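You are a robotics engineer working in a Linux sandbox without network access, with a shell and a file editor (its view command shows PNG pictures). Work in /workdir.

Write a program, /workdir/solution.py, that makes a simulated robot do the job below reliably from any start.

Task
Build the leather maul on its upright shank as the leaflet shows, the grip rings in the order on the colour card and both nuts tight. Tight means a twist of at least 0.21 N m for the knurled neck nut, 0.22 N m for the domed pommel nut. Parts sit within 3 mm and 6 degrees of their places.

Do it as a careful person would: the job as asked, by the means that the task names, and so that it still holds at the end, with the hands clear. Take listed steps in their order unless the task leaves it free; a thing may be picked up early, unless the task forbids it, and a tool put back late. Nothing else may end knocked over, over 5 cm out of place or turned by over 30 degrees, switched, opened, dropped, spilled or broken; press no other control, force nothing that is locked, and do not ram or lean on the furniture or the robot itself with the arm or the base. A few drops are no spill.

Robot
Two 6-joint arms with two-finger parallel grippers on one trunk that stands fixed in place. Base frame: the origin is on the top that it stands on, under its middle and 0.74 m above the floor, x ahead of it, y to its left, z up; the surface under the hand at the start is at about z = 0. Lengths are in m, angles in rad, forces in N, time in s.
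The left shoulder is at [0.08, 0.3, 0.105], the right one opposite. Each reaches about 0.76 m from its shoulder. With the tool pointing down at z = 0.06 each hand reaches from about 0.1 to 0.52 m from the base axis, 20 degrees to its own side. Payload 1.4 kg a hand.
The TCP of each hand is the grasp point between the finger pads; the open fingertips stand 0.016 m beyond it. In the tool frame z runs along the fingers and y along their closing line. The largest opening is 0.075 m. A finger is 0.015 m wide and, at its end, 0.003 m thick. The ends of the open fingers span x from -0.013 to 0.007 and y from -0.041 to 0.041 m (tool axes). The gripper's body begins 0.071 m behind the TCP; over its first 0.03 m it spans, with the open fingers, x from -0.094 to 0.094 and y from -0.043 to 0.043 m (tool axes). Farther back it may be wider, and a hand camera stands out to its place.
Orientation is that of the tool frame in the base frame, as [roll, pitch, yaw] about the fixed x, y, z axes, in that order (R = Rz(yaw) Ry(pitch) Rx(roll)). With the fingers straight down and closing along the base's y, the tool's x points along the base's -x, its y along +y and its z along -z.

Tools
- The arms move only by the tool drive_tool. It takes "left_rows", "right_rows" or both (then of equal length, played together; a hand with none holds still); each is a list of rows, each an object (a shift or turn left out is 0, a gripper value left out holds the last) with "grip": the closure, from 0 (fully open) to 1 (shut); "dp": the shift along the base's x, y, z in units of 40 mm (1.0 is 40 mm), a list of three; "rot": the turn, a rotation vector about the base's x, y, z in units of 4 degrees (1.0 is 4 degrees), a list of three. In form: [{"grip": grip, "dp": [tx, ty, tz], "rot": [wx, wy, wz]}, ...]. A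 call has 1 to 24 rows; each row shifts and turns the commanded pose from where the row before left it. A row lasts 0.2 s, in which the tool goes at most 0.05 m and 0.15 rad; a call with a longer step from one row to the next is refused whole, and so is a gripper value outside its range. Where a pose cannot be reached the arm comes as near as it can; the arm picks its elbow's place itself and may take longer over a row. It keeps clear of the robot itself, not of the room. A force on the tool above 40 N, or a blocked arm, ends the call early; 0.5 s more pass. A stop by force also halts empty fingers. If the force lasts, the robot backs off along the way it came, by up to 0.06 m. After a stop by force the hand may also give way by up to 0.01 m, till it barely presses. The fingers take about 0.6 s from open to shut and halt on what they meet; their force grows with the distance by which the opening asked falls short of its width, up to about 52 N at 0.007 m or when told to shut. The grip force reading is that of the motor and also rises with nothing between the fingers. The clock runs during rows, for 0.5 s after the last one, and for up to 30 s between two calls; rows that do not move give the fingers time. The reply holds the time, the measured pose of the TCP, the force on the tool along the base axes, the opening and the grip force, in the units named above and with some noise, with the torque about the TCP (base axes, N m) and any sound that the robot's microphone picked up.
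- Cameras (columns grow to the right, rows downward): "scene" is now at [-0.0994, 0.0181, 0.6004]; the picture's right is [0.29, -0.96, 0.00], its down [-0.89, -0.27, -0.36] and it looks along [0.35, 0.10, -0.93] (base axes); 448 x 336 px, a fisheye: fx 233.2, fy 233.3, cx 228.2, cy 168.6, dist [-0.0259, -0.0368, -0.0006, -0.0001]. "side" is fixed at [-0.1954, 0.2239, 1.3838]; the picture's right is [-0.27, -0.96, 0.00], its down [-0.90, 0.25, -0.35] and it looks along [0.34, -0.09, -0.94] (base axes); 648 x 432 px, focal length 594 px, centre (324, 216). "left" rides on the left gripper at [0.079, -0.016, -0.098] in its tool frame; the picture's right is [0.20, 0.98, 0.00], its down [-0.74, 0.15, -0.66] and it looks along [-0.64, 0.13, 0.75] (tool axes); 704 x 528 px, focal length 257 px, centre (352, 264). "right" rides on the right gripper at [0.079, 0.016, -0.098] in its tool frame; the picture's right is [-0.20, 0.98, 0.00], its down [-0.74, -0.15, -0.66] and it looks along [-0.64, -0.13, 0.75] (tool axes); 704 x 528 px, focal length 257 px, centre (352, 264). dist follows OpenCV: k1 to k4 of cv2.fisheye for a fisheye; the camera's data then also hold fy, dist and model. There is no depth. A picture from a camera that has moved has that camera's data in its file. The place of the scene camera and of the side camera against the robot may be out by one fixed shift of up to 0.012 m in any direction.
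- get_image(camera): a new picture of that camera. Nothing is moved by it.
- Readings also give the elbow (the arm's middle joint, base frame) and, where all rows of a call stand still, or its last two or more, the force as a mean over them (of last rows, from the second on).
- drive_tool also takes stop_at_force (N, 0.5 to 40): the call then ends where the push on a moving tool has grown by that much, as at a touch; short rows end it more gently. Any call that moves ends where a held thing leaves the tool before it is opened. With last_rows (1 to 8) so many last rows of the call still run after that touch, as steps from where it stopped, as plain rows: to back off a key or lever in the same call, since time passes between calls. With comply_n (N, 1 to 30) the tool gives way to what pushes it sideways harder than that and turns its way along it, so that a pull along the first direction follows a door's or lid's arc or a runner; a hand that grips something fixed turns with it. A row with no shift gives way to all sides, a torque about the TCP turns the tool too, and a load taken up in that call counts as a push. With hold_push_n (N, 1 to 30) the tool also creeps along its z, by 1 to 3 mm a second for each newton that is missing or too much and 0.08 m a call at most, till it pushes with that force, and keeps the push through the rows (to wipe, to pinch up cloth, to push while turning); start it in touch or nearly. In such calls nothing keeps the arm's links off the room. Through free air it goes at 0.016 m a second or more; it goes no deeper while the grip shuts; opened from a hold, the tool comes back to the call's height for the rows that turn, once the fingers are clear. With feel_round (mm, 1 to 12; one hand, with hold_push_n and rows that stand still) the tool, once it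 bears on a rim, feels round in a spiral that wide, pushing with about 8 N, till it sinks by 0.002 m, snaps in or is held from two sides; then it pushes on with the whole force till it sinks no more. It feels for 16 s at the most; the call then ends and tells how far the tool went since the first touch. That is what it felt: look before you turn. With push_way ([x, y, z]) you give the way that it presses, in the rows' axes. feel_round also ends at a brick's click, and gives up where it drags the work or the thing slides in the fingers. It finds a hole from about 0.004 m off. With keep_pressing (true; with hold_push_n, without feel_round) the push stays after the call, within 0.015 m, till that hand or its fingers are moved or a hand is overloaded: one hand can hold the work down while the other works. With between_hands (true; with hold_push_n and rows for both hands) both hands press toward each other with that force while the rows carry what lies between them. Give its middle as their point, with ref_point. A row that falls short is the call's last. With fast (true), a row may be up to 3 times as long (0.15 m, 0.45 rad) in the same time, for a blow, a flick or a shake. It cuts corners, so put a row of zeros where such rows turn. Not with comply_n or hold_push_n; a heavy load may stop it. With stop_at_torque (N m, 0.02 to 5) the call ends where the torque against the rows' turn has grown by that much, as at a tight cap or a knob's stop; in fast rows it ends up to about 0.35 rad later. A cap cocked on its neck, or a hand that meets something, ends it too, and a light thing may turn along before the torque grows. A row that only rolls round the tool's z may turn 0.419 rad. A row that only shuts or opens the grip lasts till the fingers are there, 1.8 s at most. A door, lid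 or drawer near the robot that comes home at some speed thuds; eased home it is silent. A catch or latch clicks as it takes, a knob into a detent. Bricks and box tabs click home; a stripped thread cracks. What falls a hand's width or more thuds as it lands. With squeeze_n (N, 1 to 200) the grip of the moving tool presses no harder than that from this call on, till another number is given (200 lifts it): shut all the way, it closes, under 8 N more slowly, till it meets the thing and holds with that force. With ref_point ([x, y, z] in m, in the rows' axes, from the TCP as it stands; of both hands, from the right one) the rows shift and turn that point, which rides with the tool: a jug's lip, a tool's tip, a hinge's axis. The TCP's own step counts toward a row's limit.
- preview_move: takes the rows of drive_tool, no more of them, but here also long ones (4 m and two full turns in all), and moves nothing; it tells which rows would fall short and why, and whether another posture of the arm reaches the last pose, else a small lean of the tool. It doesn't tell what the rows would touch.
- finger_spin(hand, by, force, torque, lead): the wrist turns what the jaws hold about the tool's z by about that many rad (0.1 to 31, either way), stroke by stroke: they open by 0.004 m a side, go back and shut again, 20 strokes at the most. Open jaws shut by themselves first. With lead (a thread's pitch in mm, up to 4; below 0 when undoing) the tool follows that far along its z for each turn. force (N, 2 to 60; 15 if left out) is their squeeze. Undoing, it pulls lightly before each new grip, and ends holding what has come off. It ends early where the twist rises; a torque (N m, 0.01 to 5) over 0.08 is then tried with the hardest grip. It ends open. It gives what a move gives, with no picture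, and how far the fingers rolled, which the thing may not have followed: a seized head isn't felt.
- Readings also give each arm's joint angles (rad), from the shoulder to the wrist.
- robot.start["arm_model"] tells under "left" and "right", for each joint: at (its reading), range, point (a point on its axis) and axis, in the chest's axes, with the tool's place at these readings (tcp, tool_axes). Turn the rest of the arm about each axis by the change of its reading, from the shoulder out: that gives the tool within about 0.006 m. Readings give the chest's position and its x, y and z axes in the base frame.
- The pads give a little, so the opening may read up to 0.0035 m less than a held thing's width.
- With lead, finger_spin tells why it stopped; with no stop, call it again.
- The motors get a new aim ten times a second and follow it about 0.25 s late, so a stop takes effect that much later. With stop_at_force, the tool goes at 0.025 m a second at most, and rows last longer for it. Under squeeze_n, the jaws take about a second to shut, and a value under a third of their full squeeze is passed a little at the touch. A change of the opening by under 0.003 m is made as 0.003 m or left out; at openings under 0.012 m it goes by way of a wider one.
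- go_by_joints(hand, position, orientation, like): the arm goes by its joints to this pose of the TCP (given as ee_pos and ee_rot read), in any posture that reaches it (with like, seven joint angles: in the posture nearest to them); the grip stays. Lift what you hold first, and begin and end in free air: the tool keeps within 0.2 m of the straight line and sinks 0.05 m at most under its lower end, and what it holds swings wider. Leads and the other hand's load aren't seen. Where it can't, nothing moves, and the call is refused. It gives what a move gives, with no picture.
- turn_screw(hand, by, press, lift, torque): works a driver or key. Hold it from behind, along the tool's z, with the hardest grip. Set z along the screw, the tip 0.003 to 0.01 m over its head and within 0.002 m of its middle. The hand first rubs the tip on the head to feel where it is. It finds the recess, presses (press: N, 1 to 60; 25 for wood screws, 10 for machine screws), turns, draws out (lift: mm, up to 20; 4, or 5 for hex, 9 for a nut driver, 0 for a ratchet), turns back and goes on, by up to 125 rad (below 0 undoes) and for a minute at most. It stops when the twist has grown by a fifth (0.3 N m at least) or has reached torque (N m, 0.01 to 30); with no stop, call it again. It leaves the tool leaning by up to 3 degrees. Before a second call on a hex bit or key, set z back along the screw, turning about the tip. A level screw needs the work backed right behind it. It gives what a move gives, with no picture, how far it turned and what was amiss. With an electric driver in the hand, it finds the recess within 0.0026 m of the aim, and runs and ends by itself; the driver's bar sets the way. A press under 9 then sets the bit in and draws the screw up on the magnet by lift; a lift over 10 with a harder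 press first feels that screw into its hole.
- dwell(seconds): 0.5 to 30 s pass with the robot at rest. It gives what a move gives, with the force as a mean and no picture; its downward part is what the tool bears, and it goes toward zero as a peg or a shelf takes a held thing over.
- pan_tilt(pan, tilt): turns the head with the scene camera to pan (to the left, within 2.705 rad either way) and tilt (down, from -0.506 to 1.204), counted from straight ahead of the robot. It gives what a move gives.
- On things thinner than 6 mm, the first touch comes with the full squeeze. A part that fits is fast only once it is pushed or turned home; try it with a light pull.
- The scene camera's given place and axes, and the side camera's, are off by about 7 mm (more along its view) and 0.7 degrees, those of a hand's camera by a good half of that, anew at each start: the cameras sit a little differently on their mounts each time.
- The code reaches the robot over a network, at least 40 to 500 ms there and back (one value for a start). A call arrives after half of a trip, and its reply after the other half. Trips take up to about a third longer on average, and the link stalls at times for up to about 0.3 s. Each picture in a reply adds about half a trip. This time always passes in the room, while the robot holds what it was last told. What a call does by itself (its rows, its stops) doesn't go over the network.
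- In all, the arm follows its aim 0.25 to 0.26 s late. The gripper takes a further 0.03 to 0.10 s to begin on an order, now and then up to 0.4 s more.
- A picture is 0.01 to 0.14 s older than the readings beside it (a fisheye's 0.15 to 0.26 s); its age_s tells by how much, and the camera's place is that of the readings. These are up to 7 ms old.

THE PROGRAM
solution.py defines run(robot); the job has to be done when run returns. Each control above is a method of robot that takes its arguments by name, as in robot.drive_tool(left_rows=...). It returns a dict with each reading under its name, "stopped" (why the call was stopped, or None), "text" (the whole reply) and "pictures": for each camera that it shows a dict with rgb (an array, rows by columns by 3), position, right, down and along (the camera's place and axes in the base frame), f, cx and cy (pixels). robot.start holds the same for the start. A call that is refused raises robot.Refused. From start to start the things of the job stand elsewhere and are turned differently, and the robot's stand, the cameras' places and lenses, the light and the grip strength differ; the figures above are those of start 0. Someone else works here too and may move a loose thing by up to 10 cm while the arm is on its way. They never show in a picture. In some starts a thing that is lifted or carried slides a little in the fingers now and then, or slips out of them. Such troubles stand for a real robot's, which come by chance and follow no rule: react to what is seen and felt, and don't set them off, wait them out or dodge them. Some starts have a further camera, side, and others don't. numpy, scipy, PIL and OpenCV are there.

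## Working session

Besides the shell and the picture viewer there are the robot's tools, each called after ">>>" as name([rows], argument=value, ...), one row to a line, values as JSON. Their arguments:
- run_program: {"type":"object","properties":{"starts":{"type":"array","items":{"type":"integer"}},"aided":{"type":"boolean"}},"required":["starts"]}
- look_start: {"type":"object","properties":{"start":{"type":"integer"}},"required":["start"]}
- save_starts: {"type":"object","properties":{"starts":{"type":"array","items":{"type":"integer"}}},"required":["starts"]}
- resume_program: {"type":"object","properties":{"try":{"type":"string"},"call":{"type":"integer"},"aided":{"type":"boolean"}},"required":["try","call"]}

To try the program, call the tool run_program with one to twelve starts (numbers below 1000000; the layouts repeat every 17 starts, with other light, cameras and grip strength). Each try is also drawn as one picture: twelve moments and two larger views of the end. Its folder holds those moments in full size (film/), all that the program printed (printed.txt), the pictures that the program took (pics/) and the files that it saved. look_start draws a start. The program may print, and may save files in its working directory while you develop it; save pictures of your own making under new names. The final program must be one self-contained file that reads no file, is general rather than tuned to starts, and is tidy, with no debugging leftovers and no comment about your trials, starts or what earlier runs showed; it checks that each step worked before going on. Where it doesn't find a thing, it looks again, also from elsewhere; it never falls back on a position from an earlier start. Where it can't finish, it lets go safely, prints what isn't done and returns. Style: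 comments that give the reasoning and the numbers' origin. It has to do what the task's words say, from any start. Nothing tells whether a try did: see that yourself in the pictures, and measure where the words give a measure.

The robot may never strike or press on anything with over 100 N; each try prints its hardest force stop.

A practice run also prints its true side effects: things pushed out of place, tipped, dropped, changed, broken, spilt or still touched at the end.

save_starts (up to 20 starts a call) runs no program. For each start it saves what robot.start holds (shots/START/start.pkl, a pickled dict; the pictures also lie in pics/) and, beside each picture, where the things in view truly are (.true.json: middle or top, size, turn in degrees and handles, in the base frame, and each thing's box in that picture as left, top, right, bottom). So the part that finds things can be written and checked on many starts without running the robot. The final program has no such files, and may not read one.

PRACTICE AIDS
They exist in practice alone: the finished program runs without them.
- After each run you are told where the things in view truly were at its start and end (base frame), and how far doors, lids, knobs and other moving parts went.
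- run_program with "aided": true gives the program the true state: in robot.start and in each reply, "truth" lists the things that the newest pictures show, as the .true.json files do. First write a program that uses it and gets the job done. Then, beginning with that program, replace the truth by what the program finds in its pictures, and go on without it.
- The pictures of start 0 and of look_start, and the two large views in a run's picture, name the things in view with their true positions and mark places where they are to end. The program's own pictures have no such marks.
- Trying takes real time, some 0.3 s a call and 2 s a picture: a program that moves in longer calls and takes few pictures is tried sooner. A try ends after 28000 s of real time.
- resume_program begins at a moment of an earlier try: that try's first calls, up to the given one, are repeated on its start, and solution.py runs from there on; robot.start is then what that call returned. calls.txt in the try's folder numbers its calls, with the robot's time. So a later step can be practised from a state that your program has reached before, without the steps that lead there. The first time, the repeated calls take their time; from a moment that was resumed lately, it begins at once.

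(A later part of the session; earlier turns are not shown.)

```bash
cd /workdir; cat src/p7_job.py
```

```text
from p6_look import *  # build


# ---------------------------------------------------------------------------- the job

FINGERTIPS = np.array([0, 0, 0.015])      # the point between the fingertips, in tool axes
PADS = np.array([0, 0, 0.007])            # the point that takes a nut on the shank
HOVER = 0.010                             # a part is lined up this far over the shank's tip
# The tool cannot stand upright as high as the tip, and from 35 degrees on its camera comes too
# near the table at a flat part. So parts are taken at a slant, and threaded at the same one.
SLANTS = np.array([30, 35, 25, 40]) * DEG
HEAD_SLANTS = np.array([55, 50, 45, 40, 35, 30]) * DEG
ANY_SLANTS = np.array([30, 20, 10, 0, -10, -20, -28, -35]) * DEG
TIPPING_SLANTS = np.array([-35, -25, -15, 30, 40, 50]) * DEG
LIFT = 0.035                              # takes a part or a finger over the tallest flat part
FIRST_TURN = 60 * DEG                     # lets the pommel's thread catch
# For each nut: the twist asked for (N m), its thread's lead, and how far over its final middle
# it is gripped at first and at last. The neck nut is gripped high, as the fingers have to stay
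# over the wide washer; the pommel is gripped low, as they would slip off its dome.
NUTS = {NECK_NUT: (0.21, 0.00175, 0.009, 0.0045), POMMEL: (0.22, 0.00125, 0.005, -0.001)}
RISEN = 0.17                              # a twist (N m) above what the joints' friction gives


class Load:
    """A part in a hand. `centre` and `axes` are its pose in tool axes, `home` the thing that it
    was on the table, and the yaw and pitch at which it was taken."""

    def __init__(self, shape, centre, axes, home):
        self.shape, self.centre, self.axes, self.home = shape, centre, axes, home
        self.tries = 0                    # at putting it back


def heading(R):
    """The level direction in which a tool with a level closing line leans."""
    return np.cross(R[..., 1], UP)


def yaw_from(R, yaw):
    """The angle from the compass direction `yaw` to the tool's heading."""
    x, y, _ = heading(R) @ turn(2, yaw)
    return np.arctan2(y, x)


def opening(shape):
    return min(2 * shape.radius + 0.016, FULL_GAP)


class Builder(Finder):
    """Takes the parts, threads them on the shank and tightens the nuts."""

    def __init__(self, robot):
        super().__init__(robot, Map(robot.start))
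        self.done = 0                     # parts that are on the shank, nuts only once tight
        self.begin_part()

    def begin_part(self):
        self.faults = 0                   # since it was last seen to how the present part lies
        self.lost_at = None               # where the present part was last known to be
        self.maybe_on = False             # whether it was let go or lost over the shank
        self.caution = 0.001              # space to be kept beside the balls that cover the hand
        self.tried = []                   # arm, place and tool axes of each attempt at the present part
        self.swung = []                   # arm and pitch of each attempt to work it on the shank

    # ---- planning

    def rate(self, arm, xy, path, yaw, pitch, shape, touching):
        """Merit, for each yaw and pitch, of taking the fingertips through `path`, which lists
        distance back from xy, height and added yaw. It is above 0 if the joints have room and
        nothing is touched."""
        R = np.array([aim(yaw + turned, pitch) for _, _, turned in path])
        points = np.array([at_height(xy, z) - back * heading(axes) for (back, z, _), axes in zip(path, R)])
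        q, room = arm.solve(points - R @ FINGERTIPS, R)
        free = self.room.clearance(arm, q, opening(shape), touching, alone=True)
        return np.minimum((room - 0.05) / 0.25, (free - self.caution) / 0.015).min(0).clip(None, 1)

    def novelty(self, arm, xy, yaw, pitch):
        """An attempt that failed counts against those like it, so that the next one differs."""
        R, factor = aim(yaw, pitch), np.ones(np.shape(yaw))
        for other, place, before in self.tried:
            if other is arm and norm(place - xy) < 0.02:
                factor = factor * np.where(norm(rotvec(R @ before.T)) < 0.3, 0.4, 1)
        return factor

    def best_yaws(self, arm, xy, path, pitches, shape, touching, axis=None):
        """For each pitch the best yaw and its merit: as square to the arm as may be, and within
        12 degrees of a level `axis`."""
        aside = np.arange(-84, 85, 7) * DEG
        yaws = np.arctan2(*(xy - arm.foot[:2])[::-1]) + aside
        ways = grid(yaws, pitches).T
        merit = self.rate(arm, xy, path, *ways, shape, touching) * self.novelty(arm, xy, *ways)
        if axis is not None:
            merit *= abs(turn(2, ways[0])[..., 1] @ axis) < np.sin(12 * DEG)
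        merit = merit.reshape(len(yaws), -1) * (1 - 0.15 * abs(aside[:, None]))
        return yaws[merit.argmax(0)], merit.max(0)

    def at_table(self, arm, xy, thing, pitches, axis=None):
        floor = self.room.floor(xy, thing.shape)
        path = [(0, floor + thing.shape.hold + rise, 0) for rise in (0, LIFT / 2, LIFT)]
        return self.best_yaws(arm, xy, path, pitches, thing.shape, thing, axis)

    def at_shank(self, arm, shape, pitches):
        on = TIP + shape.hold
        first = FIRST_TURN / 2 * (shape is POMMEL)
        path = [(0.07, on + HOVER + 0.01, first), (0, on + HOVER + 0.005, first)]
        if shape is POMMEL:
            path += [(0, on + HOVER, -first), (0.05, on, -first)]
        else:
            # Whether the fingers clear the rod is seen to when the part is let down.
            path += [(0.05, max(TIP - 0.09, self.room.built) + shape.hold, 0)]
        return self.best_yaws(arm, self.room.plate.xy, path, pitches, shape, self.room.plate)

    def direct_plan(self, thing, xy):
        """Merit, arm, pitch and the yaws at table and shank for taking a part from xy straight to its place."""
        pitches, plans = HEAD_SLANTS if thing.shape is HEAD else SLANTS, []
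        for arm in self.room.arms:
            there, take = self.at_table(arm, xy, thing, pitches)
            here, thread = self.at_shank(arm, thing.shape, pitches)
            merit = np.minimum(take, thread) * (1 - 0.08 * np.arange(len(pitches)))
            k = merit.argmax()
            plans.append((merit[k], arm, pitches[k], there[k], here[k]))
        return max(plans, key=lambda plan: plan[0])

    def free_spot(self, arm, thing, pitch, better_than):
        """Where this arm can set the part down so that it can then be taken to the shank, and the yaw."""
        # Between the arms' feet and the shank there is sure to be table.
        spots = grid(np.arange(0.14, 0.43, 0.02), np.arange(-0.34, 0.35, 0.02))
        space = self.room.distance(at_height(spots, 0), thing) - thing.shape.radius
        order = np.argsort(norm(spots - thing.xy) - 2 * space.clip(0, 0.05))
        best = better_than, None
        for xy in spots[order][space[order] > 0.025][:150:2]:
            yaw, merit = self.at_table(arm, xy, thing, [pitch])
            if merit[0] > 0.2:
                best = max(best, (self.direct_plan(thing, xy)[0], (xy, yaw[0])), key=lambda item: item[0])
            if best[0] > 0.5:
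                break
        return best[1]

    def relay_plan(self, thing, better_than, axis=None):
        """Arm, yaw and pitch for taking a part that cannot go straight to the shank, and the place,
        yaw and pitch for setting it down where it can; or None. If the head lies along a level
        `axis`, the hand tips it by 65 degrees or more: leaning by under 40, it falls on its base."""
        pitches, plans = ANY_SLANTS if axis is None else TIPPING_SLANTS, []
        for arm in self.room.arms:
            yaws, merits = self.at_table(arm, thing.xy, thing, pitches, axis)
            merits *= 1 if axis is None else abs(pitches - pitches.mean())
            plans += [(merit, arm, yaw, pitch) for merit, yaw, pitch in zip(merits, yaws, pitches) if merit > 0]
        for _, arm, yaw, pitch in sorted(plans, key=lambda plan: -plan[0])[:6]:
            later = pitch if axis is None else pitches[-1 if pitch < 0 else 0]
            spot = self.free_spot(arm, thing, later, better_than)
            if spot:
                return arm, (yaw, pitch), (*spot, later)
        return None

    def swing_plan(self, shape, height):
        """Arm, pitch and the first and last yaw of the longest free clockwise swing round the
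        shank, 110 degrees at most. The flatter the hand, the better its wrist lies for the twist."""
        xy, plans = self.room.plate.xy, []
        path = [(0, height - 0.005, 0), (0, height + 0.005, 0), (0.02, height - 0.005, 0)]
        for pitch in np.array([55, 50, 45, 40]) * DEG:
            for arm in self.room.arms:
                yaws = np.arctan2(*(xy - arm.foot[:2])[::-1]) + np.arange(90, -91, -5) * DEG
                merit = self.rate(arm, xy, path, yaws, np.full(len(yaws), pitch), shape, self.room.plate)
                spans = [(k, k + steps) for steps in range(6, 23) for k in range(len(yaws) - steps)]
                spans = [(a, b) for a, b in spans if merit[a:b + 1].min() > 0.3]
                if spans:
                    a, b = max(spans, key=lambda span: span[1] - span[0] - 0.01 * abs(sum(span) + 1 - len(yaws)))
                    # Stretched far out, an arm strays from its path and drags the shank along.
                    worth = (b - a) * 0.6 ** self.swung.count((arm, pitch)) - 40 * norm(xy - arm.foot[:2])
                    plans.append((worth, arm, pitch, yaws[[a, b]]))
        if not plans:
            raise Trouble(f"no hand can swing round the {shape.name}")
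        return max(plans, key=lambda plan: plan[0])[1:]

    # ---- taking and setting down

    def holds(self, arm):
        """The pads give up to 3.5 mm; a part taken off its middle leaves a narrower gap."""
        return bool(arm.load) and -0.004 < arm.gap - 2 * arm.load.shape.radius < 0.002

    def forget(self, thing):
        self.room.things, self.lost_at = [t for t in self.room.things if t is not thing], thing.xy

    def reach_over(self, arm, thing, xy, R):
        """Bring the open hand 0.06 over the part, or in a tight spot just over it."""
        heights = self.room.floor(xy, thing.shape) + thing.shape.hold + np.array([0.06, LIFT, 0])
        q, room = arm.solve(at_height([xy] * 3, heights) - R @ FINGERTIPS, np.array([R] * 3))
        self.make_way(self.room.other(arm), q)
        tight = room[0] < 0.05 or self.room.clearance(arm, q[0]) < 0.004
        self.go(arm, q[int(tight)], within=0.1)

    def look_again(self, arm, index, thing, yaw, pitch):
        """Where a last look from above shows the part. That sighting shares most of its errors
        with the posture in which the part is then taken."""
        room, shape = self.room, thing.shape
        # The tall head fits into the picture only from farther off.
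        if shape is not HEAD:
            self.reach_over(arm, thing, thing.xy, aim(yaw, pitch))
        if not (shape is not HEAD and thing in room.add_look(self.view(arm)) or self.inspect(arm, thing)):
            self.forget(thing)
            raise Trouble(f"the {shape.name} is no longer where it was")
        if thing not in room.choices(index):
            raise Trouble(f"from close by that is not the {shape.name} wanted")
        if self.rate(arm, thing.xy, [(0, shape.hold, 0)], yaw, pitch, shape, thing) < -0.2:
            raise Trouble(f"something has come in the way beside the {shape.name}")
        return thing.sightings[-1].xy

    def take(self, arm, thing, yaw, pitch, index=None):
        """Grip the part and lift it a little; with its `index`, after making sure of it."""
        shape, R = thing.shape, aim(yaw, pitch)
        self.tried.append((arm, thing.xy, R))
        self.make_way(self.room.other(arm), arm.solve(at_height(thing.xy, shape.hold + LIFT), R)[0][None])
        self.grip(arm, opening(shape))
        xy = thing.xy if index is None else self.look_again(arm, index, thing, yaw, pitch)
        floor = self.room.floor(xy, shape)
        centre, down = at_height(xy, floor + shape.middle), at_height(xy, floor + shape.hold) - R @ FINGERTIPS
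        self.reach_over(arm, thing, xy, R)
        self.slide(arm, down + 0.025 * UP, R)
        self.settle(arm, down + 0.025 * UP, R, 0.002, 2)
        self.slide(arm, down, R, step=0.008)
        # The fingertips are to touch the table; pressed on harder, they would jam as they shut.
        for _ in range(3):
            if arm.force[2] < 4:
                self.settle(arm, down, R, 0.001, 1)
        note('take', shape.name, arm.hand, round(yaw / DEG), round(pitch / DEG), 'off', (arm.tool()[0] - down) * 1e3, 'map', (thing.xy - centre[:2]) * 1e3)  # dev
        if arm.tool()[0][2] > down[2] + 0.004:
            raise Trouble(f"the fingers do not get down beside the {shape.name}")
        self.forget(thing)
        self.grip(arm, 0, squeeze=45 if shape in (HEAD, LYING_HEAD) else 30)
        p, R = arm.tool()
        arm.load = Load(shape, (centre - p) @ R * [1, 0, 1], R.T, (thing, yaw, pitch))
        if not self.holds(arm):
            arm.load = None
            raise Trouble(f"the fingers did not close on the {shape.name}")
        self.slide(arm, p + (LIFT + 0.005) * UP, R)
        note('gap', arm.gap * 1e3)  # dev
        if not self.holds(arm):
            raise Trouble(f"the {shape.name} did not stay in the fingers")

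    def set_down(self, arm, xy, yaw, pitch):
        """Stand the part on the table."""
        shape, R = arm.load.shape, aim(yaw, pitch)
        down = at_height(xy, shape.middle) - R @ arm.load.centre
        self.tried.append((arm, xy, R))
        self.make_way(self.room.other(arm), arm.solve(down, R)[0][None])
        self.carry(arm, down + LIFT * UP, yaw, pitch, 0)
        self.slide(arm, down + 0.012 * UP, R)
        self.settle(arm, down + 0.012 * UP, R, 0.002, 2)
        self.slide(arm, down - 0.002 * UP, R, step=0.004)
        self.grip(arm, opening(shape))
        arm.load, self.lost_at = None, xy
        self.room.add(Thing(xy, shape, 0.04))
        self.slide(arm, down + LIFT * UP, R)

    def relay(self, thing, better_than, index=None, axis=None):
        """Move a part to where it can be taken to the shank from; False if there is no way."""
        plan = self.relay_plan(thing, better_than, axis)
        if plan:
            arm, here, there = plan
            note('relay', thing.xy, there[0], np.array([*here, *there[1:]]) / DEG)  # dev
            self.take(arm, thing, *here, index)
            self.set_down(arm, *there)
        return bool(plan)

    def topple(self, thing, centre, axis):
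        """Push a part that stands on edge over with shut fingers, three quarters of the way up.
        The pommel has to fall on its base."""
        shape, plans = thing.shape, []
        z = centre[2] + shape.radius / 2
        for way in [-axis, axis] if shape.bore else [-axis]:
            start, end = centre[:2] - (shape.middle + 0.02) * way[:2], centre[:2] + shape.radius * way[:2]
< truncated lines 271-418 >
...EG, scores.max())  # dev
        if scores.max() < 0.4:
            return None
        if abs(tilts[tilt]) > 10 * DEG:
            raise Trouble(f"the {load.shape.name} has turned in the fingers")
        return shifts[k, 0] - load.shape.middle * axes[tilt, :, 2] @ across

    def thread(self, arm, yaw, pitch):
        """Bring the part over the shank, line it up and start it down the rod. Returns where the
        TCP is when the part is level with the tip."""
        room, shape = self.room, arm.load.shape
        self.tried.append((arm, room.plate.xy, aim(yaw, pitch)))
        yaw += FIRST_TURN / 2 * (shape is POMMEL)
        R = aim(yaw, pitch)
        hover = at_height(room.plate.xy, TIP + HOVER + shape.middle) - R @ arm.load.centre
        self.carry(arm, hover, yaw, pitch, 0.07)
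        # Pressing 12 mm past a miss takes about 4 N, and leaves the hand within 3 mm of the tip.
        depth, posts = 0.008 if shape is POMMEL else 0.012, []
        for _ in range(3):
            watched = self.post_watcher(arm, posts)
            posts.append(room.other(arm).q)
            for _ in range(3):
                self.settle(arm, hover, R, 0.0015, 3)
                shift, rod = self.misalignment(arm, watched)
                hover = at_height(arm.tool()[0] + shift, hover[2])
                note('align', shift * 1e3)  # dev
                if norm(shift) < 0.004:
                    break
            touch = hover - HOVER * UP
            self.settle(arm, touch + 0.006 * UP, R, 0.0006, 5)
            note('aimed', (arm.tool()[0] - touch) * 1e3)  # dev
            true_state(self, arm)  # dev
            self.slide(arm, touch - depth * UP, R, step=0.0016)
            sunk = touch[2] - arm.tool()[0][2]
            note('sunk', sunk * 1e3, (arm.tool()[0] - touch) * 1e3, arm.force)  # dev
            if not self.holds(arm):
                raise Trouble(f"the {shape.name} left the fingers")
            if self.catches(arm, yaw, pitch) if shape is POMMEL else sunk > 0.006:
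                room.plate.xy = (room.plate.xy + rod) / 2
                return touch
            self.slide(arm, hover, R, step=0.005)
        raise Trouble(f"the {shape.name} does not go on the shank")

    def catches(self, arm, yaw, pitch):
        """The pommel's blind hole takes only 4 mm of the rod, too little to tell from a miss. So
        it gets a first turn while it is pressed on, and then has to withstand a light pull."""
        self.park(self.room.other(arm))
        p, R = arm.tool()
        checkpoint(self, 'catch')  # dev
        self.orbit(arm, p + R @ arm.load.centre, arm.load.centre, (yaw, yaw - FIRST_TURN), pitch)
        p, R = arm.tool()
        self.slide(arm, p + 0.016 * UP, R, step=0.004)
        lifted = arm.tool()[0][2] - p[2]
        note('pulled', lifted * 1e3, arm.force)  # dev
        if lifted < 0.004:
            self.slide(arm, arm.tool()[0] - 0.012 * UP, R)
        return lifted < 0.004

    def let_down(self, arm, touch, yaw, pitch):
        """Take the part as far down as the gripper's body allows; it slides the rest by itself."""
        # The body begins 0.086 behind the fingertips; from 53 degrees on it passes behind the rod.
        depth = TIP - self.room.built - 0.002
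        if pitch < 53 * DEG:
            depth = min(depth, 0.07 / np.cos(pitch) - 0.005 + arm.load.shape.hold)
        while touch[2] - arm.tool()[0][2] < depth - 0.004:
            before = arm.tool()[0][2]
            self.slide(arm, at_height(touch, max(before - 0.03, touch[2] - depth)), aim(yaw, pitch), step=0.006)
            if before - arm.tool()[0][2] < 0.002 or norm(arm.force) > 15:
                break
        note('let down', (touch[2] - arm.tool()[0][2]) * 1e3, depth * 1e3, arm.force)  # dev

    def orbit(self, arm, centre, point, yaws, pitch):
        """Swing the hand round the upright through `centre`, where it keeps its own `point`.
        Returns why it was cut short, or None."""
        yaws = np.linspace(*yaws, int(abs(yaws[1] - yaws[0]) / 0.13) + 2)[1:]
        R = aim(yaws, np.full(len(yaws), pitch))
        return self.follow(arm, arm.solve(centre - R @ point, R)[0])

    def let_go(self, arm):
        """Open and draw back off the rod, as far, level and straight as the arm has room for."""
        self.grip(arm, FULL_GAP)
        arm.load = None
        p, R = arm.tool()
        back, up, turned = grid([0.07, 0.05], [0.005, 0.03, -0.02, 0.06], [0, 0.4, -0.4]).T
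        ends, axes = p - back[:, None] * heading(R) + up[:, None] * UP, turn(2, turned) @ R
        q, room = arm.solve(ends, axes)
        k = np.minimum(room / 10, self.room.clearance(arm, q)).clip(None, 0.005).argmax()
        note('let go', k)  # dev
        self.slide(arm, ends[k], axes[k])

    def mount(self, index):
        """Get one part from the table onto the shank. Returns the arm that did it, or None if the
        part has only been brought within reach."""
        shape = ORDER[index]
        stray = self.find(index, self.lost_at)
        # On edge a part can pass for a flat one from one side, and then fails from another.
        if stray is not None or self.lost_at is not None and (self.faults > 1 or self.room.missing(index)):
            self.faults = 0
            if self.put_right(index, stray):
                return None
        things = self.room.choices(index)
        if not things:
            self.maybe_on = True
            raise Trouble(f"the {shape.name} is nowhere to be seen")
        thing = max(things, key=lambda thing: self.direct_plan(thing, thing.xy)[0])
        merit, arm, pitch, there, here = self.direct_plan(thing, thing.xy)
        note('plan', index, shape.name, thing.xy, merit, arm.hand)  # dev
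        if merit < 0.15 and self.relay(thing, max(2 * merit, 0.1), index):
            return None
        if merit <= 0:
            # The balls stand out beyond the hand by some millimetres, which may then be used.
            self.caution = max(self.caution - 0.002, -0.005)
            raise Trouble(f"the {shape.name} is out of reach")
        self.take(arm, thing, there, pitch, index)
        touch = self.thread(arm, here, pitch)
        self.maybe_on = True
        if shape is not POMMEL:
            self.let_down(arm, touch, here, pitch)
        self.let_go(arm)
        return arm

    # ---- at the shank

    def close_in(self, shape, centre):
        """Bring open fingers round a part on the shank. Returns arm, pitch and swing."""
        arm, pitch, yaws = self.swing_plan(shape, centre[2])
        note('close in', arm.hand, pitch / DEG, yaws / DEG)  # dev
        R = aim(np.linspace(*yaws, 7), np.full(7, pitch))
        self.swung.append((arm, pitch))
        self.make_way(self.room.other(arm), arm.solve(centre - R @ PADS, R)[0])
        entries, room = arm.solve(centre - R @ PADS - 0.06 * heading(R) + 0.01 * UP, R)
        k = np.minimum(room / 10, self.room.clearance(arm, entries, opening(shape))).argmax()
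        self.grip(arm, opening(shape))
        self.go(arm, entries[k])
        self.slide(arm, centre - R[k] @ PADS, R[k])
        return arm, pitch, yaws

    def press_home(self, index, rise):
        """Carry a part that sticks on the rod down to its seat; False if the fingers find only the rod."""
        shape = ORDER[index]
        arm = self.close_in(shape, at_height(self.room.plate.xy, SEATS[index] + shape.height + rise))[0]
        self.grip(arm, 0, squeeze=20)
        p, R = arm.tool()
        found = arm.gap > shape.radius
        if found:
            self.slide(arm, p - (rise + 0.004) * UP, R, step=0.004)
        self.let_go(arm)
        return found

    def stroke(self, arm, shape, centre, yaws, pitch):
        """Swing back with open fingers, shut them, and swing forward through the yaws until the
        twist rises. Returns how far it got and the twist there, or None and the way in which the
        next grip should move: 1 is up, -1 down."""
        R = aim(yaws[0], pitch)
        stopped = self.orbit(arm, centre, PADS, (yaws[0] + yaw_from(arm.tool()[1], yaws[0]), yaws[0]), pitch)
        if stopped:
            raise Trouble(f"the {arm.hand} hand cannot swing round the {shape.name} ({stopped})")
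        self.settle(arm, centre - R @ PADS, R, 0.0015, 3)
        self.grip(arm, 0, squeeze=200)
        # Too wide a gap is that of the washer under the nut, too narrow a one that of its upper rim or the rod.
        excess = arm.gap - 2 * shape.radius
        result = None, np.sign(excess)
        twists = []  # dev
        for piece in zip(yaws, yaws[1:]) if -0.0022 < excess < 0.006 else []:
            slipped = self.orbit(arm, centre, PADS, piece, pitch)
            result = (None, -1) if slipped else (yaws[0] - piece[1], arm.torque[2])
            twists.append(round(float(arm.torque[2]), 2))  # dev
            if slipped or arm.torque[2] > RISEN:
                break
        note('stroke', len(yaws) - 1, excess * 1e3, arm.gap * 1e3, twists, arm.force, (arm.tool()[0] + arm.tool()[1] @ PADS - centre) * 1e3, self.robot.log[-1][2].get(arm.hand + '_gripper_force'))  # dev
        true_nut(self, arm, shape)  # dev
        self.grip(arm, opening(shape))
        return result

    def tighten(self, index):
        """Run a nut down in long strokes and tighten it in short ones, with the hardest grip.
        On a tight nut the fingers slip round at about 0.35 N m, which the thread bears; wound up
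        much further they ride off it, so the twist is read every 37 degrees or less. No stroke is
        stopped by torque, since the wound-up arm would then spring back and loosen the nut.
        Returns the arm used and whether the nut is tight."""
        shape = ORDER[index]
        wanted, lead, first, last = NUTS[shape]
        seat = at_height(self.room.plate.xy, SEATS[index] + shape.middle)
        arm, pitch, swing = self.close_in(shape, seat + first * UP)
        long, short = np.linspace(*swing, 4), swing.mean() + np.array([13, -13]) * DEG
        # Strokes on the loose nut show the joints' friction, 0.06 N m or so, which is taken off.
        loose, tight, turns, lifts = [0.06], [], 0, []
        # Either nut is down after six turns.
        while turns < 9 and len(lifts) < 6 and len(tight) < 9 and sum(twist > wanted + 0.04 for twist in tight[1:]) < 2:
            height = max(first - lead * turns, last) + np.clip(sum(lifts), -0.005, 0.01)
            angle, found = self.stroke(arm, shape, seat + height * UP, short if tight else long, pitch)
            if angle is None:
                lifts.append(0.0025 * found)
            elif found < RISEN:
                loose, tight, turns = loose + [found], [], turns + angle / (2 * np.pi)
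            else:
                tight.append(found - np.median(loose))
        self.let_go(arm)
        return arm, sum(twist > wanted for twist in tight[1:]) >= 2

    # ---- the whole

    def put_on(self, index):
        """One attempt at a place in the order; whether the part is then there for good."""
        room, shape = self.room, ORDER[index]
        arm = None if self.maybe_on else self.mount(index)
        if not self.maybe_on:
            return False
        room.built = SEATS[index + 1]
        checkpoint(self, 'on')  # dev
        arm, tight = self.tighten(index) if shape in NUTS else (arm, False)
        rise = self.rise(index, arm)
        if tight:
            # Gap and twist tell that a nut is on and tight; the picture adds whether it is down.
            if rise is not None and rise > SEATED:
                print(f"The {shape.name} is tight, but seems to stand {1000 * rise:.0f} mm over its seat.")
            return True
        if rise is None:
            room.built, self.maybe_on, self.lost_at = SEATS[index], False, room.plate.xy
            raise Trouble(f"the {shape.name} is not on the shank")
        # A loose nut rests on the start of its thread, up to 0.01 over its seat.
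        if rise > SEATED + 0.01 * (shape in NUTS) and self.press_home(index, rise):
            raise Trouble(f"the {shape.name} stuck {1000 * rise:.0f} mm over its seat")
        if shape in NUTS:
            raise Trouble(f"the {shape.name} does not get tight")
        return True

    def recover(self):
        """After a fault: get the hands empty and out of the way, an empty one first. A part that
        is not yet on the rod goes back on the table; if that fails three times, it is let go."""
        for arm in sorted(self.room.arms, key=lambda arm: bool(arm.load)):
            p, R = arm.tool()
            at_shank = bool(self.room.plate) and norm(p[:2] - self.room.plate.xy) < 0.04
            held = arm.load and not self.maybe_on and (self.holds(arm) if at_shank else arm.gap > 0.005)
            if held and arm.load.tries < 3:
                arm.load.tries += 1
                if at_shank:
                    over = at_height(p, max(p[2], TIP + HOVER + arm.load.shape.middle - (R @ arm.load.centre)[2]))
                    self.settle(arm, over, R, 0.003)
                    self.slide(arm, over - 0.07 * heading(R), R)
                thing, yaw, pitch = arm.load.home
                self.set_down(arm, *self.free_spot(arm, thing, pitch, 0) or (thing.xy, yaw), pitch)
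            else:
                if arm.load:
                    arm.load, self.lost_at, self.maybe_on = None, p[:2], at_shank
                if at_shank:
                    self.let_go(arm)
                self.grip(arm, FULL_GAP)
                higher = at_height([p] * 4, [0.08, 0.07, 0.06, 0.05])
                for over in higher[arm.solve(higher, R)[1] > 0][:int(p[2] < 0.05)]:
                    self.slide(arm, over, R)
            self.park(arm)

    def prepare(self):
        self.raise_hands()
        self.find_fixtures()
        self.survey()
        self.read_card()
        if not self.room.missing(0):
            self.room.things = [thing for thing in self.room.things if thing.sightings]
        self.room.adjust()

    def build(self):
        while self.done < len(ORDER):
            for attempt in range(14):
                checkpoint(self, self.done)  # dev
                try:
                    if attempt:
                        self.recover()
                    if self.put_on(self.done):
                        break
                except Trouble as trouble:
                    self.faults += 1
                    print(f"Trying again: {trouble}.")
            else:
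                raise Trouble(f"the {ORDER[self.done].name} could not be put on")
            self.done += 1
            self.begin_part()


def run(robot):
    builder = Builder(robot)
    try:
        builder.prepare()
        builder.build()
    except Trouble as trouble:
        print(f"Stopped: {trouble}. Not done: {', '.join(shape.name for shape in ORDER[builder.done:])}.")
    for _ in range(5):
        try:
            return builder.recover()
        except Trouble as trouble:
            print(f"While clearing the hands: {trouble}.")
```

```bash
cd /workdir; sed -n 268,422p src/p7_job.py
```

```text
        z = centre[2] + shape.radius / 2
        for way in [-axis, axis] if shape.bore else [-axis]:
            start, end = centre[:2] - (shape.middle + 0.02) * way[:2], centre[:2] + shape.radius * way[:2]
            for arm in self.room.arms:
                yaws, merits = self.best_yaws(arm, start, [(0, z, 0), (0, z + LIFT, 0)], ANY_SLANTS, shape, thing)
                merits = np.minimum(merits, self.rate(arm, end, [(0, z, 0), (0, z + LIFT, 0)], yaws, ANY_SLANTS, shape, thing))
                merits = merits - (self.room.distance(at_height(end + 0.005 * way[:2], 0), thing) < shape.radius) / 2
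                k = merits.argmax()
                plans.append((merits[k], arm, aim(yaws[k], ANY_SLANTS[k]), start, end))
        merit, arm, R, start, end = max(plans, key=lambda plan: plan[0])
        note('topple', merit, arm.hand, start, end)  # dev
        if merit < -0.5:
            raise Trouble(f"the {shape.name} stands on edge out of reach")
        self.tried.append((arm, start, R))
        path = at_height([start, start, end, end], z + LIFT * np.array([1, 0, 0, 1])) - R @ FINGERTIPS
        self.grip(arm, 0)
        self.go(arm, arm.solve(path[0], R)[0])
        self.settle(arm, path[0], R, 0.003, 2)
        self.settle(arm, path[1], R, 0.002, 2)
        self.slide(arm, path[2], R, step=0.006)
        self.slide(arm, path[3], R)
        self.grip(arm, FULL_GAP)
        thing.xy = thing.anchor = self.lost_at = end
        return True

    def put_right(self, index, stray):
        """See whether a part has fallen on edge or onto the plate, at the `stray` place or else near
        where it was lost, and if so get it flat onto free table."""
        room = self.room
        shape = (room.missing(index) or [ORDER[index]])[0]
        # Where nothing is known to lie, it takes a score beyond the 0.2 that the plate's corners reach.
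        near, reach, enough = (self.lost_at, 0.12, 0.25) if stray is None else (stray, 0.04, 0.08)
        views = self.surround(near)
        score, centre, axis = room.fallen(views, shape, near, reach) if views else (0, UP, UP)
        note('fallen', len(views), score, centre, axis)  # dev
        flat, thing = axis[2] > 0.5, Thing(centre[:2], shape, 0.04)
        known = any(t and norm(t.xy - thing.xy) < 0.02 for t in room.assign(index))
        if score < enough or flat and known and not room.floor(thing.xy, shape):
            return False
        room.things = [t for t in room.things if norm(t.xy - thing.xy) > 0.02]
        room.add(thing)
        if flat:
            return self.relay(thing, 0.1)
        if shape is HEAD:
            thing.shape = LYING_HEAD
            # Where no hand can tip it, a push may, and at least gives it another place.
            return self.relay(thing, 0, axis=axis) or self.topple(thing, centre, axis)
        return self.topple(thing, centre, axis)

    # ---- threading

    def low_way(self, arm, goal, yaw, pitch):
        """Postures for three legs that take the TCP to `goal` with the part level: low over the
        table, straight up and across; or None. A part that falls far onto an edge can roll off
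        the table, so it is raised only near the goal, and over a bare spot."""
        p, R = arm.tool()
        first, slant = yaw + yaw_from(R, yaw), np.arctan2(R[:, 2] @ heading(R), -R[2, 2])
        spots = np.vstack([p[:2], goal[:2] + grid(*[np.arange(-0.18, 0.181, 0.02)] * 2)])
        space = self.room.distance(at_height(spots, 0)) - arm.load.shape.radius
        order = np.argsort(norm(spots - goal[:2]) + 0.2 * norm(spots - p[:2]) - 2 * space.clip(0, 0.035))
        for spot in spots[order][space[order] > 0.015][:120]:
            for midway in (yaw, (first + yaw) / 2, first):
                corners = np.array([[*p, first, slant], [*spot, p[2] + 0.012, midway, pitch],
                                    [*spot, goal[2] + 0.01, yaw, pitch], [*goal, yaw, pitch]])
                # A row goes 0.025 m or turns 0.1 rad at most.
                counts = (norm(np.diff(corners, axis=0) / [0.025, 0.025, 0.025, 0.1, 0.1]) + 1).astype(int)
                path = np.vstack([np.linspace(a, b, count + 1)[1:] for a, b, count in zip(corners, corners[1:], counts)])
                q, room = arm.solve(path[:, :3], aim(*path[:, 3:].T))
                if room.min() > 0.03:
                    low, high = np.split(q, [counts[:2].sum()])
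                    # Leaving the place where the part lay, the hand has to gain its 12 mm gradually.
                    if ((self.room.clearance(arm, low, alone=True) > np.minimum(0.004 * np.arange(len(low)), 0.012)).all()
                            and (self.room.clearance(arm, high, touching=self.room.plate, alone=True) > 0.005).all()):
                        return np.split(q, np.cumsum(counts)[:2])
        return None

    def carry(self, arm, goal, yaw, pitch, back):
        """Bring the TCP to `goal`, failing a low way from `back` before it. The load makes the arm
        sag, so its height is put right before the last stretch, which may pass over the tip."""
        other, R = self.room.other(arm), aim(yaw, pitch)
        legs = self.low_way(arm, goal, yaw, pitch) or self.sidestep(arm) and self.low_way(arm, goal, yaw, pitch)
        postures = np.vstack(legs or [arm.solve(goal, R)[0]])
        self.make_way(other, postures)
        note('carry', legs and [len(leg) for leg in legs], self.room.clearance(arm, postures, touching=self.room.plate).min())  # dev
        if legs and self.room.clearance(arm, postures, touching=self.room.plate).min() > -0.002:
            beside = arm.tool(legs[1][-1])
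            for leg in legs[:2]:
                self.pass_through(arm, leg)
        else:
            beside = goal - back * heading(R) + 0.008 * UP, R
            self.go(arm, arm.solve(*beside)[0])
        self.settle(arm, *beside, 0.003, 2)
        self.slide(arm, goal, R, step=0.02)

    def post_watcher(self, arm, used):
        """Bring the other hand's camera to where it sees part and rod from the side, unlike the
        `used` postures; False if there is no such place."""
        room, watcher, now = self.room, self.room.other(arm), arm.q
        p, R = arm.tool()
        lowered = arm.solve(p - 0.08 * UP, R)[0]
        points = at_height(room.plate.xy, TIP) + np.array([[0, 0, -0.03], [0, 0, 0.025]])

        def merit(ray):
            square = abs(unit(ray[:, :2]) @ R[:2, 1])
            slope = np.arcsin(-unit(ray)[:, 2])
            return (square > 0.6) * square * np.exp(-((norm(ray) - 0.17) / 0.15) ** 2 - ((slope - 0.25) / 0.5) ** 2)

        def leaves_room(q):
            arm.q = lowered
            free = room.clearance(watcher, q) > 0.02
            arm.q = now
            return free

        return self.look_at(watcher, points, merit, used, 0.09, leaves_room)

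    def misalignment(self, arm, watched):
        """The level shift that brings the part over the rod, and where the rod stands. Each camera
        measures the rod against the part across its own line of sight, so its calibration drops
        out. What no camera shows is taken from the map."""
        room, load = self.room, arm.load
        p, R = arm.tool()
        centre = p + R @ load.centre
        lines, rod_at, part_at = [R[:, 1], heading(R)], np.zeros(2), np.zeros(2)
        for k, viewer in enumerate((arm, room.other(arm))[:1 + watched]):
            view = self.view(viewer)
            rod = view.rod(room.plate.xy, max(room.built + 0.002, TIP - 0.055))
            # The fingers centre the part in their own camera's view.
            part = self.part_seen(arm, view) if k else 0
            note('   rod', viewer.hand, rod and rod * 1e3, 'range', norm(centre - view.p))  # dev
            dump(view, arm, room, rod or 0, part or 0, 0)  # dev
            if rod is not None and part is not None:
                lines[k], rod_at[k], part_at[k] = view.across(centre), rod, part
        rod_xy, part_xy = (np.linalg.solve(np.array(lines)[:, :2], offsets) for offsets in (rod_at, part_at))
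        return at_height(room.plate.xy + rod_xy - centre[:2] - part_xy, 0), room.plate.xy + rod_xy

    def part_seen(self, arm, view):
        """How far across the view the bottom of the held part shows from where it should be; None
        if it does not show. It may have slid in the fingers, or turned about their closing line."""
        load = arm.load
        p, R = arm.tool()
        centre = p + R @ load.centre
        across = view.across(centre)
        near_finger = min((p + arm.finger(side) @ R.T for side in (1, -1)), key=lambda corners: norm(corners.mean(0) - view.p))
        shifts = grid(np.arange(-0.01, 0.0101, 0.00025), np.arange(-0.01, 0.0101, 0.0005))
        tilts = np.arange(-15, 16, 3) * DEG
        axes = R @ turn(1, tilts) @ load.axes
        scores = np.array([view.seek(centre + load.shape.points @ each.T, shifts @ [across, UP], near_finger) for each in axes])
        # Of fits that are nearly as good, the one nearest to how the part was taken is likeliest.
        scores -= 0.05 * (norm(shifts) / 0.008) ** 2 + 0.04 * (tilts[:, None] / (12 * DEG)) ** 2
        tilt, k = np.unravel_index(scores.argmax(), scores.shape)
        note('   part', shifts[k] * 1e3, tilts[tilt] / DEG, scores.max())  # dev
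        if scores.max() < 0.4:
            return None
        if abs(tilts[tilt]) > 10 * DEG:
            raise Trouble(f"the {load.shape.name} has turned in the fingers")
```

```bash
cd /workdir; cat src/p5_move.py; ls runs/034_start121; cut -c1-220 runs/034_start121/notes.txt | head -60
```

```text
from p4_map import *  # build


# ---------------------------------------------------------------------------- moving

FELL_SHORT = "out of reach"


class Mover:
    """Drives the arms along free paths."""

    MARGIN = 0.02      # the soft joints leave the tool up to about a centimetre off its path

    def __init__(self, robot, room):
        self.robot, self.room = robot, room

    def drive(self, arm, rows, **options):
        """Play the rows; returns why they were cut short, or None."""
        for first in range(0, len(rows), 24):
            try:
                reply = self.robot.drive_tool(**{arm.hand + "_rows": rows[first:first + 24]}, **options)
            except self.robot.Refused as refusal:
                raise Trouble(f"a move of the {arm.hand} arm was refused ({refusal})") from None
            for each in self.room.arms:
                each.read(reply)
            # A row that the robot will not finish ends the call too, but is told only in words.
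            stopped = reply["stopped"] or next((line for line in reply["text"].splitlines() if FELL_SHORT in line), None)
            if stopped:
                return stopped
        return None

    def follow(self, arm, postures):
        """Go through the postures, one row each, and come to rest. The rows count from where
        the arm is read, so whatever the command was ahead of it (friction, load) is kept."""
        p, R = arm.fk(np.vstack([arm.q, postures]))
        rows = []
        for shift, angle in zip(np.diff(p, axis=0), rotvec(R[1:] @ np.swapaxes(R[:-1], 1, 2))):
            # A row allows 0.05 m and 0.15 rad.
            parts = int(max(norm(shift) / 0.049, norm(angle) / 0.148)) + 1
            rows += [{"dp": (shift / parts / 0.04).tolist(), "rot": (angle / parts / (4 * DEG)).tolist()}] * parts
        return self.drive(arm, rows + [{}])

    def pass_through(self, arm, postures):
        stopped = self.follow(arm, postures)
        if stopped:
            raise Trouble(f"the {arm.hand} arm was stopped ({stopped})")

    def grip(self, arm, gap, squeeze=None):
        options = {"squeeze_n": squeeze} if squeeze else {}
        self.drive(arm, [{"grip": float(np.clip(1 - gap / FULL_GAP, 0, 1))}], **options)

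    def slide(self, arm, p, R, step=0.015):
        """Straight to the true pose p, R, by `step` a row."""
        p0, R0 = arm.tool()
        angle = rotvec(R @ R0.T)
        count = int(max(norm(p - p0) / step, norm(angle) / 0.1)) + 1
        part = np.arange(1, count + 1)[:, None] / count
        postures, room = arm.solve(p0 + part * (p - p0), rot(part * angle) @ R0)
        if room[-1] < -0.02:
            raise Trouble(f"the {arm.hand} arm cannot reach there")
        self.pass_through(arm, postures)

    def settle(self, arm, p, R, within, tries=5):
        """Repeat the last bit of a move until friction has let the tool arrive."""
        for _ in range(tries):
            if norm(arm.tool()[0] - p) < within:
                return
            self.slide(arm, p, R)
            # Friction and the heaviest load account for 0.013; to ask again would be to push.
            if norm(arm.tool()[0] - p) > 0.02:
                raise Trouble(f"something holds the {arm.hand} hand back")

    def sidestep(self, arm):
        """Leave a tight spot on the level, by 0.06 toward the most space; False if none is to be gained."""
        p, R = arm.tool()
        ends = p + np.linspace(0, 0.06, 5)[:, None, None] * turn(2, np.arange(16) * np.pi / 8)[..., 0]
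        q, room = arm.solve(ends, R)
        free = np.minimum(room / 10, self.room.clearance(arm, q))
        gain = (free[-1] - free[0]) * (free.min(0) > min(free[0, 0] - 0.001, 0.005))
        if gain.max() > 0.002:
            self.slide(arm, ends[-1, gain.argmax()], R)
        return gain.max() > 0.002

    def route(self, arm, goal):
        """Postures through which straight joint moves lead to the goal, or None."""
        ends = np.array([arm.q, goal])
        at_ends = self.room.clearance(arm, ends) - 0.002

        def free(a, b):
            q = a + np.linspace(0, 1, 34)[1:-1, None, None] * (b - a)
            # Close to an end that is itself tight, the path only has to gain space gradually.
            needed = (at_ends + 0.04 * norm(q[..., None, :] - ends)).min(-1)
            return (self.room.clearance(arm, q) > np.minimum(needed, self.MARGIN)).all(0)

        if free(ends[:1], ends[1:])[0]:
            return [goal]
        detour = norm(arm.poses - ends[0]) + norm(arm.poses - goal)
        vias = arm.poses[np.argsort(detour)[:1500:3]]
        vias = vias[self.room.clearance(arm, vias) > 1.5 * self.MARGIN][:200]
        from_start, to_goal = [], []
        for first in range(0, len(vias), 20):
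            some = vias[first:first + 20]
            a, b = free(ends[0], some), free(some, goal)
            if (a & b).any():
                return [some[np.argmax(a & b)], goal]
            from_start += list(some[a])
            to_goal += list(some[b])
        for via in from_start[:15] if to_goal else []:
            joined = free(via, np.array(to_goal[:20]))
            if joined.any():
                return [via, to_goal[np.argmax(joined)], goal]
        return None

    def travel(self, arm, goal):
        """Go to the posture by a free route; False if there is none."""
        route = self.route(arm, goal)
        for q in route or []:
            p, R = arm.fk(np.linspace(arm.q, q, 30))
            length = norm(np.diff(p, axis=0)).max() * 29
            angle = norm(rotvec(R[1:] @ np.swapaxes(R[:-1], 1, 2))).max() * 29
            # Easing in and out peaks at pi/2 of the mean step.
            count = int(np.pi / 2 * max(length / 0.04, angle / 0.14)) + 1
            eased = (1 - np.cos(np.pi * np.arange(1, count + 1) / count)) / 2
            stopped = self.follow(arm, arm.q + eased[:, None] * (q - arm.q))
            if stopped and FELL_SHORT in stopped:
                return False
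            if stopped:
                raise Trouble(f"the {arm.hand} arm was stopped on its way ({stopped})")
        return route is not None

    def go(self, arm, goal, within=0.0):
        """Travel to the posture, with the other arm moved aside if it is in the way."""
        other = self.room.other(arm)
        self.make_way(other, goal[None])
        if norm(arm.q - goal) < within or self.travel(arm, goal):
            return
        self.make_way(other, np.linspace(arm.q, goal, 8))
        if not (self.travel(arm, goal) or self.park(other) and self.travel(arm, goal)):
            raise Trouble(f"the {arm.hand} arm finds no free way")

    def rests(self, arm):
        """Postures with the hand drawn back over its own foot; the first points a little outward."""
        bearing = np.sign(arm.foot[1]) * np.array([25, 45, 65, 85, 5, -15]) * DEG
        p = arm.foot + np.c_[0.15 * np.cos(bearing), 0.15 * np.sin(bearing), np.full(6, 0.27)]
        return arm.solve(p, aim(bearing, np.full(6, 45 * DEG)))[0]

    def make_way(self, arm, postures):
        """Get this arm clear of the postures that the other one is about to take."""
        centres = self.room.other(arm).balls(postures)[0].reshape(-1, 3)
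        radii = np.tile(self.room.other(arm).balls()[1], len(postures))
        choices = np.vstack([arm.q, self.rests(arm)])
        apart = np.array([(cdist(centres, c) - r - radii[:, None]).min() for c, r in map(arm.balls, choices)])
        for k in np.argsort(-np.minimum(apart, ARMS_APART + 0.035), kind="stable"):
            if k == 0 or self.travel(arm, choices[k]):
                return

    def park(self, arm):
        return any(norm(arm.q - q) < 0.1 or self.travel(arm, q) for q in self.rests(arm))

    def go_to_best(self, arm, postures, merit, share=lambda q: 1):
        """Travel to the free posture with the most merit. `share` tells how much of a posture's
        merit holds; it is slow, so only the most promising ones are asked."""
        order = np.argsort(-merit)[:min(400, np.count_nonzero(merit > 0))]
        if len(order):
            order = order[self.room.clearance(arm, postures[order]) > 0.03]
        ranked = []
        for k in order[:80]:
            if len(ranked) > 3 and merit[k] < ranked[0][0]:
                break
            ranked = sorted(ranked + [(merit[k] * share(postures[k]), k)], reverse=True)
            ranked = [item for item in ranked if item[0] > 0]
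        return any(self.travel(arm, postures[k]) for _, k in ranked[:5])
calls.txt
ck_52.pkl
ck_88.pkl
dumps.pkl
film
film.png
log.pkl
notes.txt
pics
printed.txt
solution.py
[13s #9] fixtures [(np.float64(0.8), array([0.34, 0.02]), 0), (np.float64(0.7), array([0.53, 0.27]), -16), (np.float64(0.81), array([ 0.59, -0.21]), 0)]
[22s #12] scan left 8 of 17
[28s #15] scan left 4 of 17
[33s #18] scan left 10 of 17
[39s #21] scan left 8 of 17
[49s #25] scan left 4 of 17
[53s #27] scan left 4 of 17
[60s #30] scan left 5 of 17
[73s #34] scan right 8 of 17
[78s #37] scan right 3 of 17
[82s #40] scan right 11 of 17
[86s #43] scan right 3 of 17
[90s #45] scan right 6 of 17
[94s #47] scan right 9 of 17
[97s #49] scan right 4 of 17
[102s #50] refined 0.428 [-12.67  -8.67] 0.0 [323.33  11.33]
[102s #50] refined 0.335 [ 7.33 -1.  ] -0.382 [533.33 271.  ]
[102s #50] refined 0.317 [ -9.67 -13.  ] -0.728 [ 576.33 -221.  ]
[102s #50] fingers [2, 2]
[108s #52] card 0.817 0.092 [[-0.85 -1.28 -1.43] [-0.15 -0.37 -0.76] [-1.75 -0.47 -0.34] [-0.82 -1.28 -1.45] [-0.05 -0.97 -1.58] [-0.84 -1.31 -1.5 ] [-1.76 -0.46 -0.33] [-0.13 -0.35 -0.76] [-1.57 -1.58 -1.57]]
[108s #52] checkpoint 0
[108s #52] assigned [0. 1. 2. 2. 2. 0. 1. 0. 5. 0. 1. 3. 3. 0.]
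[108s #52] plan 0 head [0.23 0.14] 0.927 right
[126s #63] take head right 41 55 off [ 0.32 -0.32 -1.43] map [-0.05 -0.1 ]
[129s #65] gap 55.5
[129s #65] carry [3, 8, 6] 0.039
[141s #72]       rod clarity 0.246
[141s #72]    rod right 0.4 range 0.142
[141s #73]       rod clarity 0.461
[141s #73]    part [2.75 1.5 ] 0.0 0.679
[141s #73]    rod left -0.2 range 0.24
[141s #73] align [2.86 1.84 0.  ]
[147s #78] aimed [-0.16  0.15  6.72]
[147s #79]    TRUE along,side,up [ 0.53 -2.19  8.  ] tilt 1 model up 6.66
[150s #80] sunk 14.428 [ -0.55  -0.05 -14.43] [ 0.6  0.6 -1.4]
[162s #86] let down 121.265 189.0 [ -8.4 -10.   15.7]
[163s #87] let go 0
[165s #88] checkpoint on
[165s #89]    rise 3.5 0.457 this view 3.5 0.457
[165s #89] Traceback (most recent call last): |   File "/workdir/src/dev_note.py", line 73, in run |     if 'arm_model' in robot.start and not robot.start.get('clock'): fn(L) |                                            
```

```bash
cd /workdir/src; python3 calls.py 034_start121 78 90 2>&1 | cut -c1-230 | head -30; python3 tr.py 034_start121 shank 2>&1 | cut -c1-200 | tail -22;  python3 tr.py 034_start121 head 2>&1 | cut -c1-200 | tail -16; cat calls.py tr.py
```

```text
78 r 2  [0.3212, 0.0056, 0.2805] [3.112, 1.007, -2.316] 0.0555 [1.9, -0.5, -1.2] [] 
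79 get_image []
80 r 13  [0.3209, 0.0062, 0.2596] [3.108, 1.005, -2.316] 0.0555 [0.6, 0.6, -1.4] [] 
81 r 7  [0.3209, 0.0081, 0.2297] [3.107, 1.012, -2.316] 0.0555 [0.6, 0.8, -0.1] [] 
82 r 7  [0.3214, 0.0078, 0.2] [3.107, 1.01, -2.318] 0.0555 [0.9, 0.3, -1.3] [] 
83 r 7  [0.3205, 0.009, 0.1739] [3.105, 1.026, -2.319] 0.0555 [-0.1, 0.0, -0.5] [] 
84 r 7  [0.3253, 0.0137, 0.1618] [3.098, 1.068, -2.332] 0.0555 [-3.2, -2.4, 3.7] [] 
85 r 7  [0.3274, 0.0183, 0.1594] [3.089, 1.099, -2.335] 0.0555 [-3.9, -4.9, 9.9] [] 
86 r 7  [0.3287, 0.0215, 0.1536] [3.087, 1.098, -2.335] 0.0555 [-8.4, -10.0, 15.7] [] 
87 r 1 0.0 [0.3194, 0.0102, 0.0921] [3.107, 0.92, -2.32] 0.075 [0.9, 1.4, -0.1] [] 
88 r 6  [0.2726, -0.0468, 0.0974] [3.115, 0.914, -2.315] 0.075 [0.3, -0.7, 0.6] [] 
89 get_image []
Traceback (most recent call last):
  File "/workdir/src/calls.py", line 5, in <module>
    n,kw,r=log[i]; h='left' if 'left_rows' in kw else 'right'; rows=kw.get(h+'_rows') or []
           ~~~^^^
IndexError: list index out of range
3 [([0.33, 0.01, 0.11], 0)]
84 [([0.335, 0.015, 0.111], 4)]
85 [([0.336, 0.016, 0.111], 5)]
86 [([0.337, 0.017, 0.111], 6)]
87 [([0.337, 0.017, 0.112], 6)]
68 [([0.229, 0.109, 0.263], 1)]
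69 [([0.327, 0.008, 0.249], 2)]
71 [([0.327, 0.009, 0.251], 1)]
74 [([0.33, 0.009, 0.25], 1)]
75 [([0.332, 0.01, 0.248], 0)]
76 [([0.331, 0.009, 0.247], 0)]
77 [([0.332, 0.009, 0.249], 0)]
78 [([0.332, 0.009, 0.249], 1)]
80 [([0.33, 0.01, 0.227], 1)]
81 [([0.331, 0.011, 0.198], 1)]
82 [([0.331, 0.011, 0.168], 1)]
83 [([0.331, 0.011, 0.142], 1)]
84 [([0.336, 0.015, 0.131], 0)]
85 [([0.338, 0.018, 0.13], 6)]
86 [([0.34, 0.02, 0.13], 8)]
87 [([0.333, 0.013, 0.052], 6)]
import sys,pickle,numpy as np
run,a,b=sys.argv[1],int(sys.argv[2]),int(sys.argv[3]); key=sys.argv[4] if len(sys.argv)>4 else 'zzz'
log=pickle.load(open(f'/workdir/runs/{run}/log.pkl','rb'))
for i in range(a,b+1):
    n,kw,r=log[i]; h='left' if 'left_rows' in kw else 'right'; rows=kw.get(h+'_rows') or []
    P=[(t['centre'],t['tilt']) for t in r.get('truth') or [] if key in t['name']]
    if n=='drive_tool': print(i,h[0],len(rows),rows[0].get('grip',''),r[h+'_ee_pos'],r[h+'_ee_rot'],r[h+'_finger_gap'],r[h+'_force'],P[:2],(r['stopped'] or '')[:30])
    else: print(i,n,P[:2])
import sys,pickle
log=pickle.load(open(f'/workdir/runs/{sys.argv[1]}/log.pkl','rb')); last=None
for i,(n,kw,r) in enumerate(log):
    T=r.get('truth') or []
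    h=[(t['centre'],t.get('tilt')) for t in (T.values() if isinstance(T,dict) else T) if sys.argv[2] in t['name']]
    if h and h!=last: print(i,h); last=h
```

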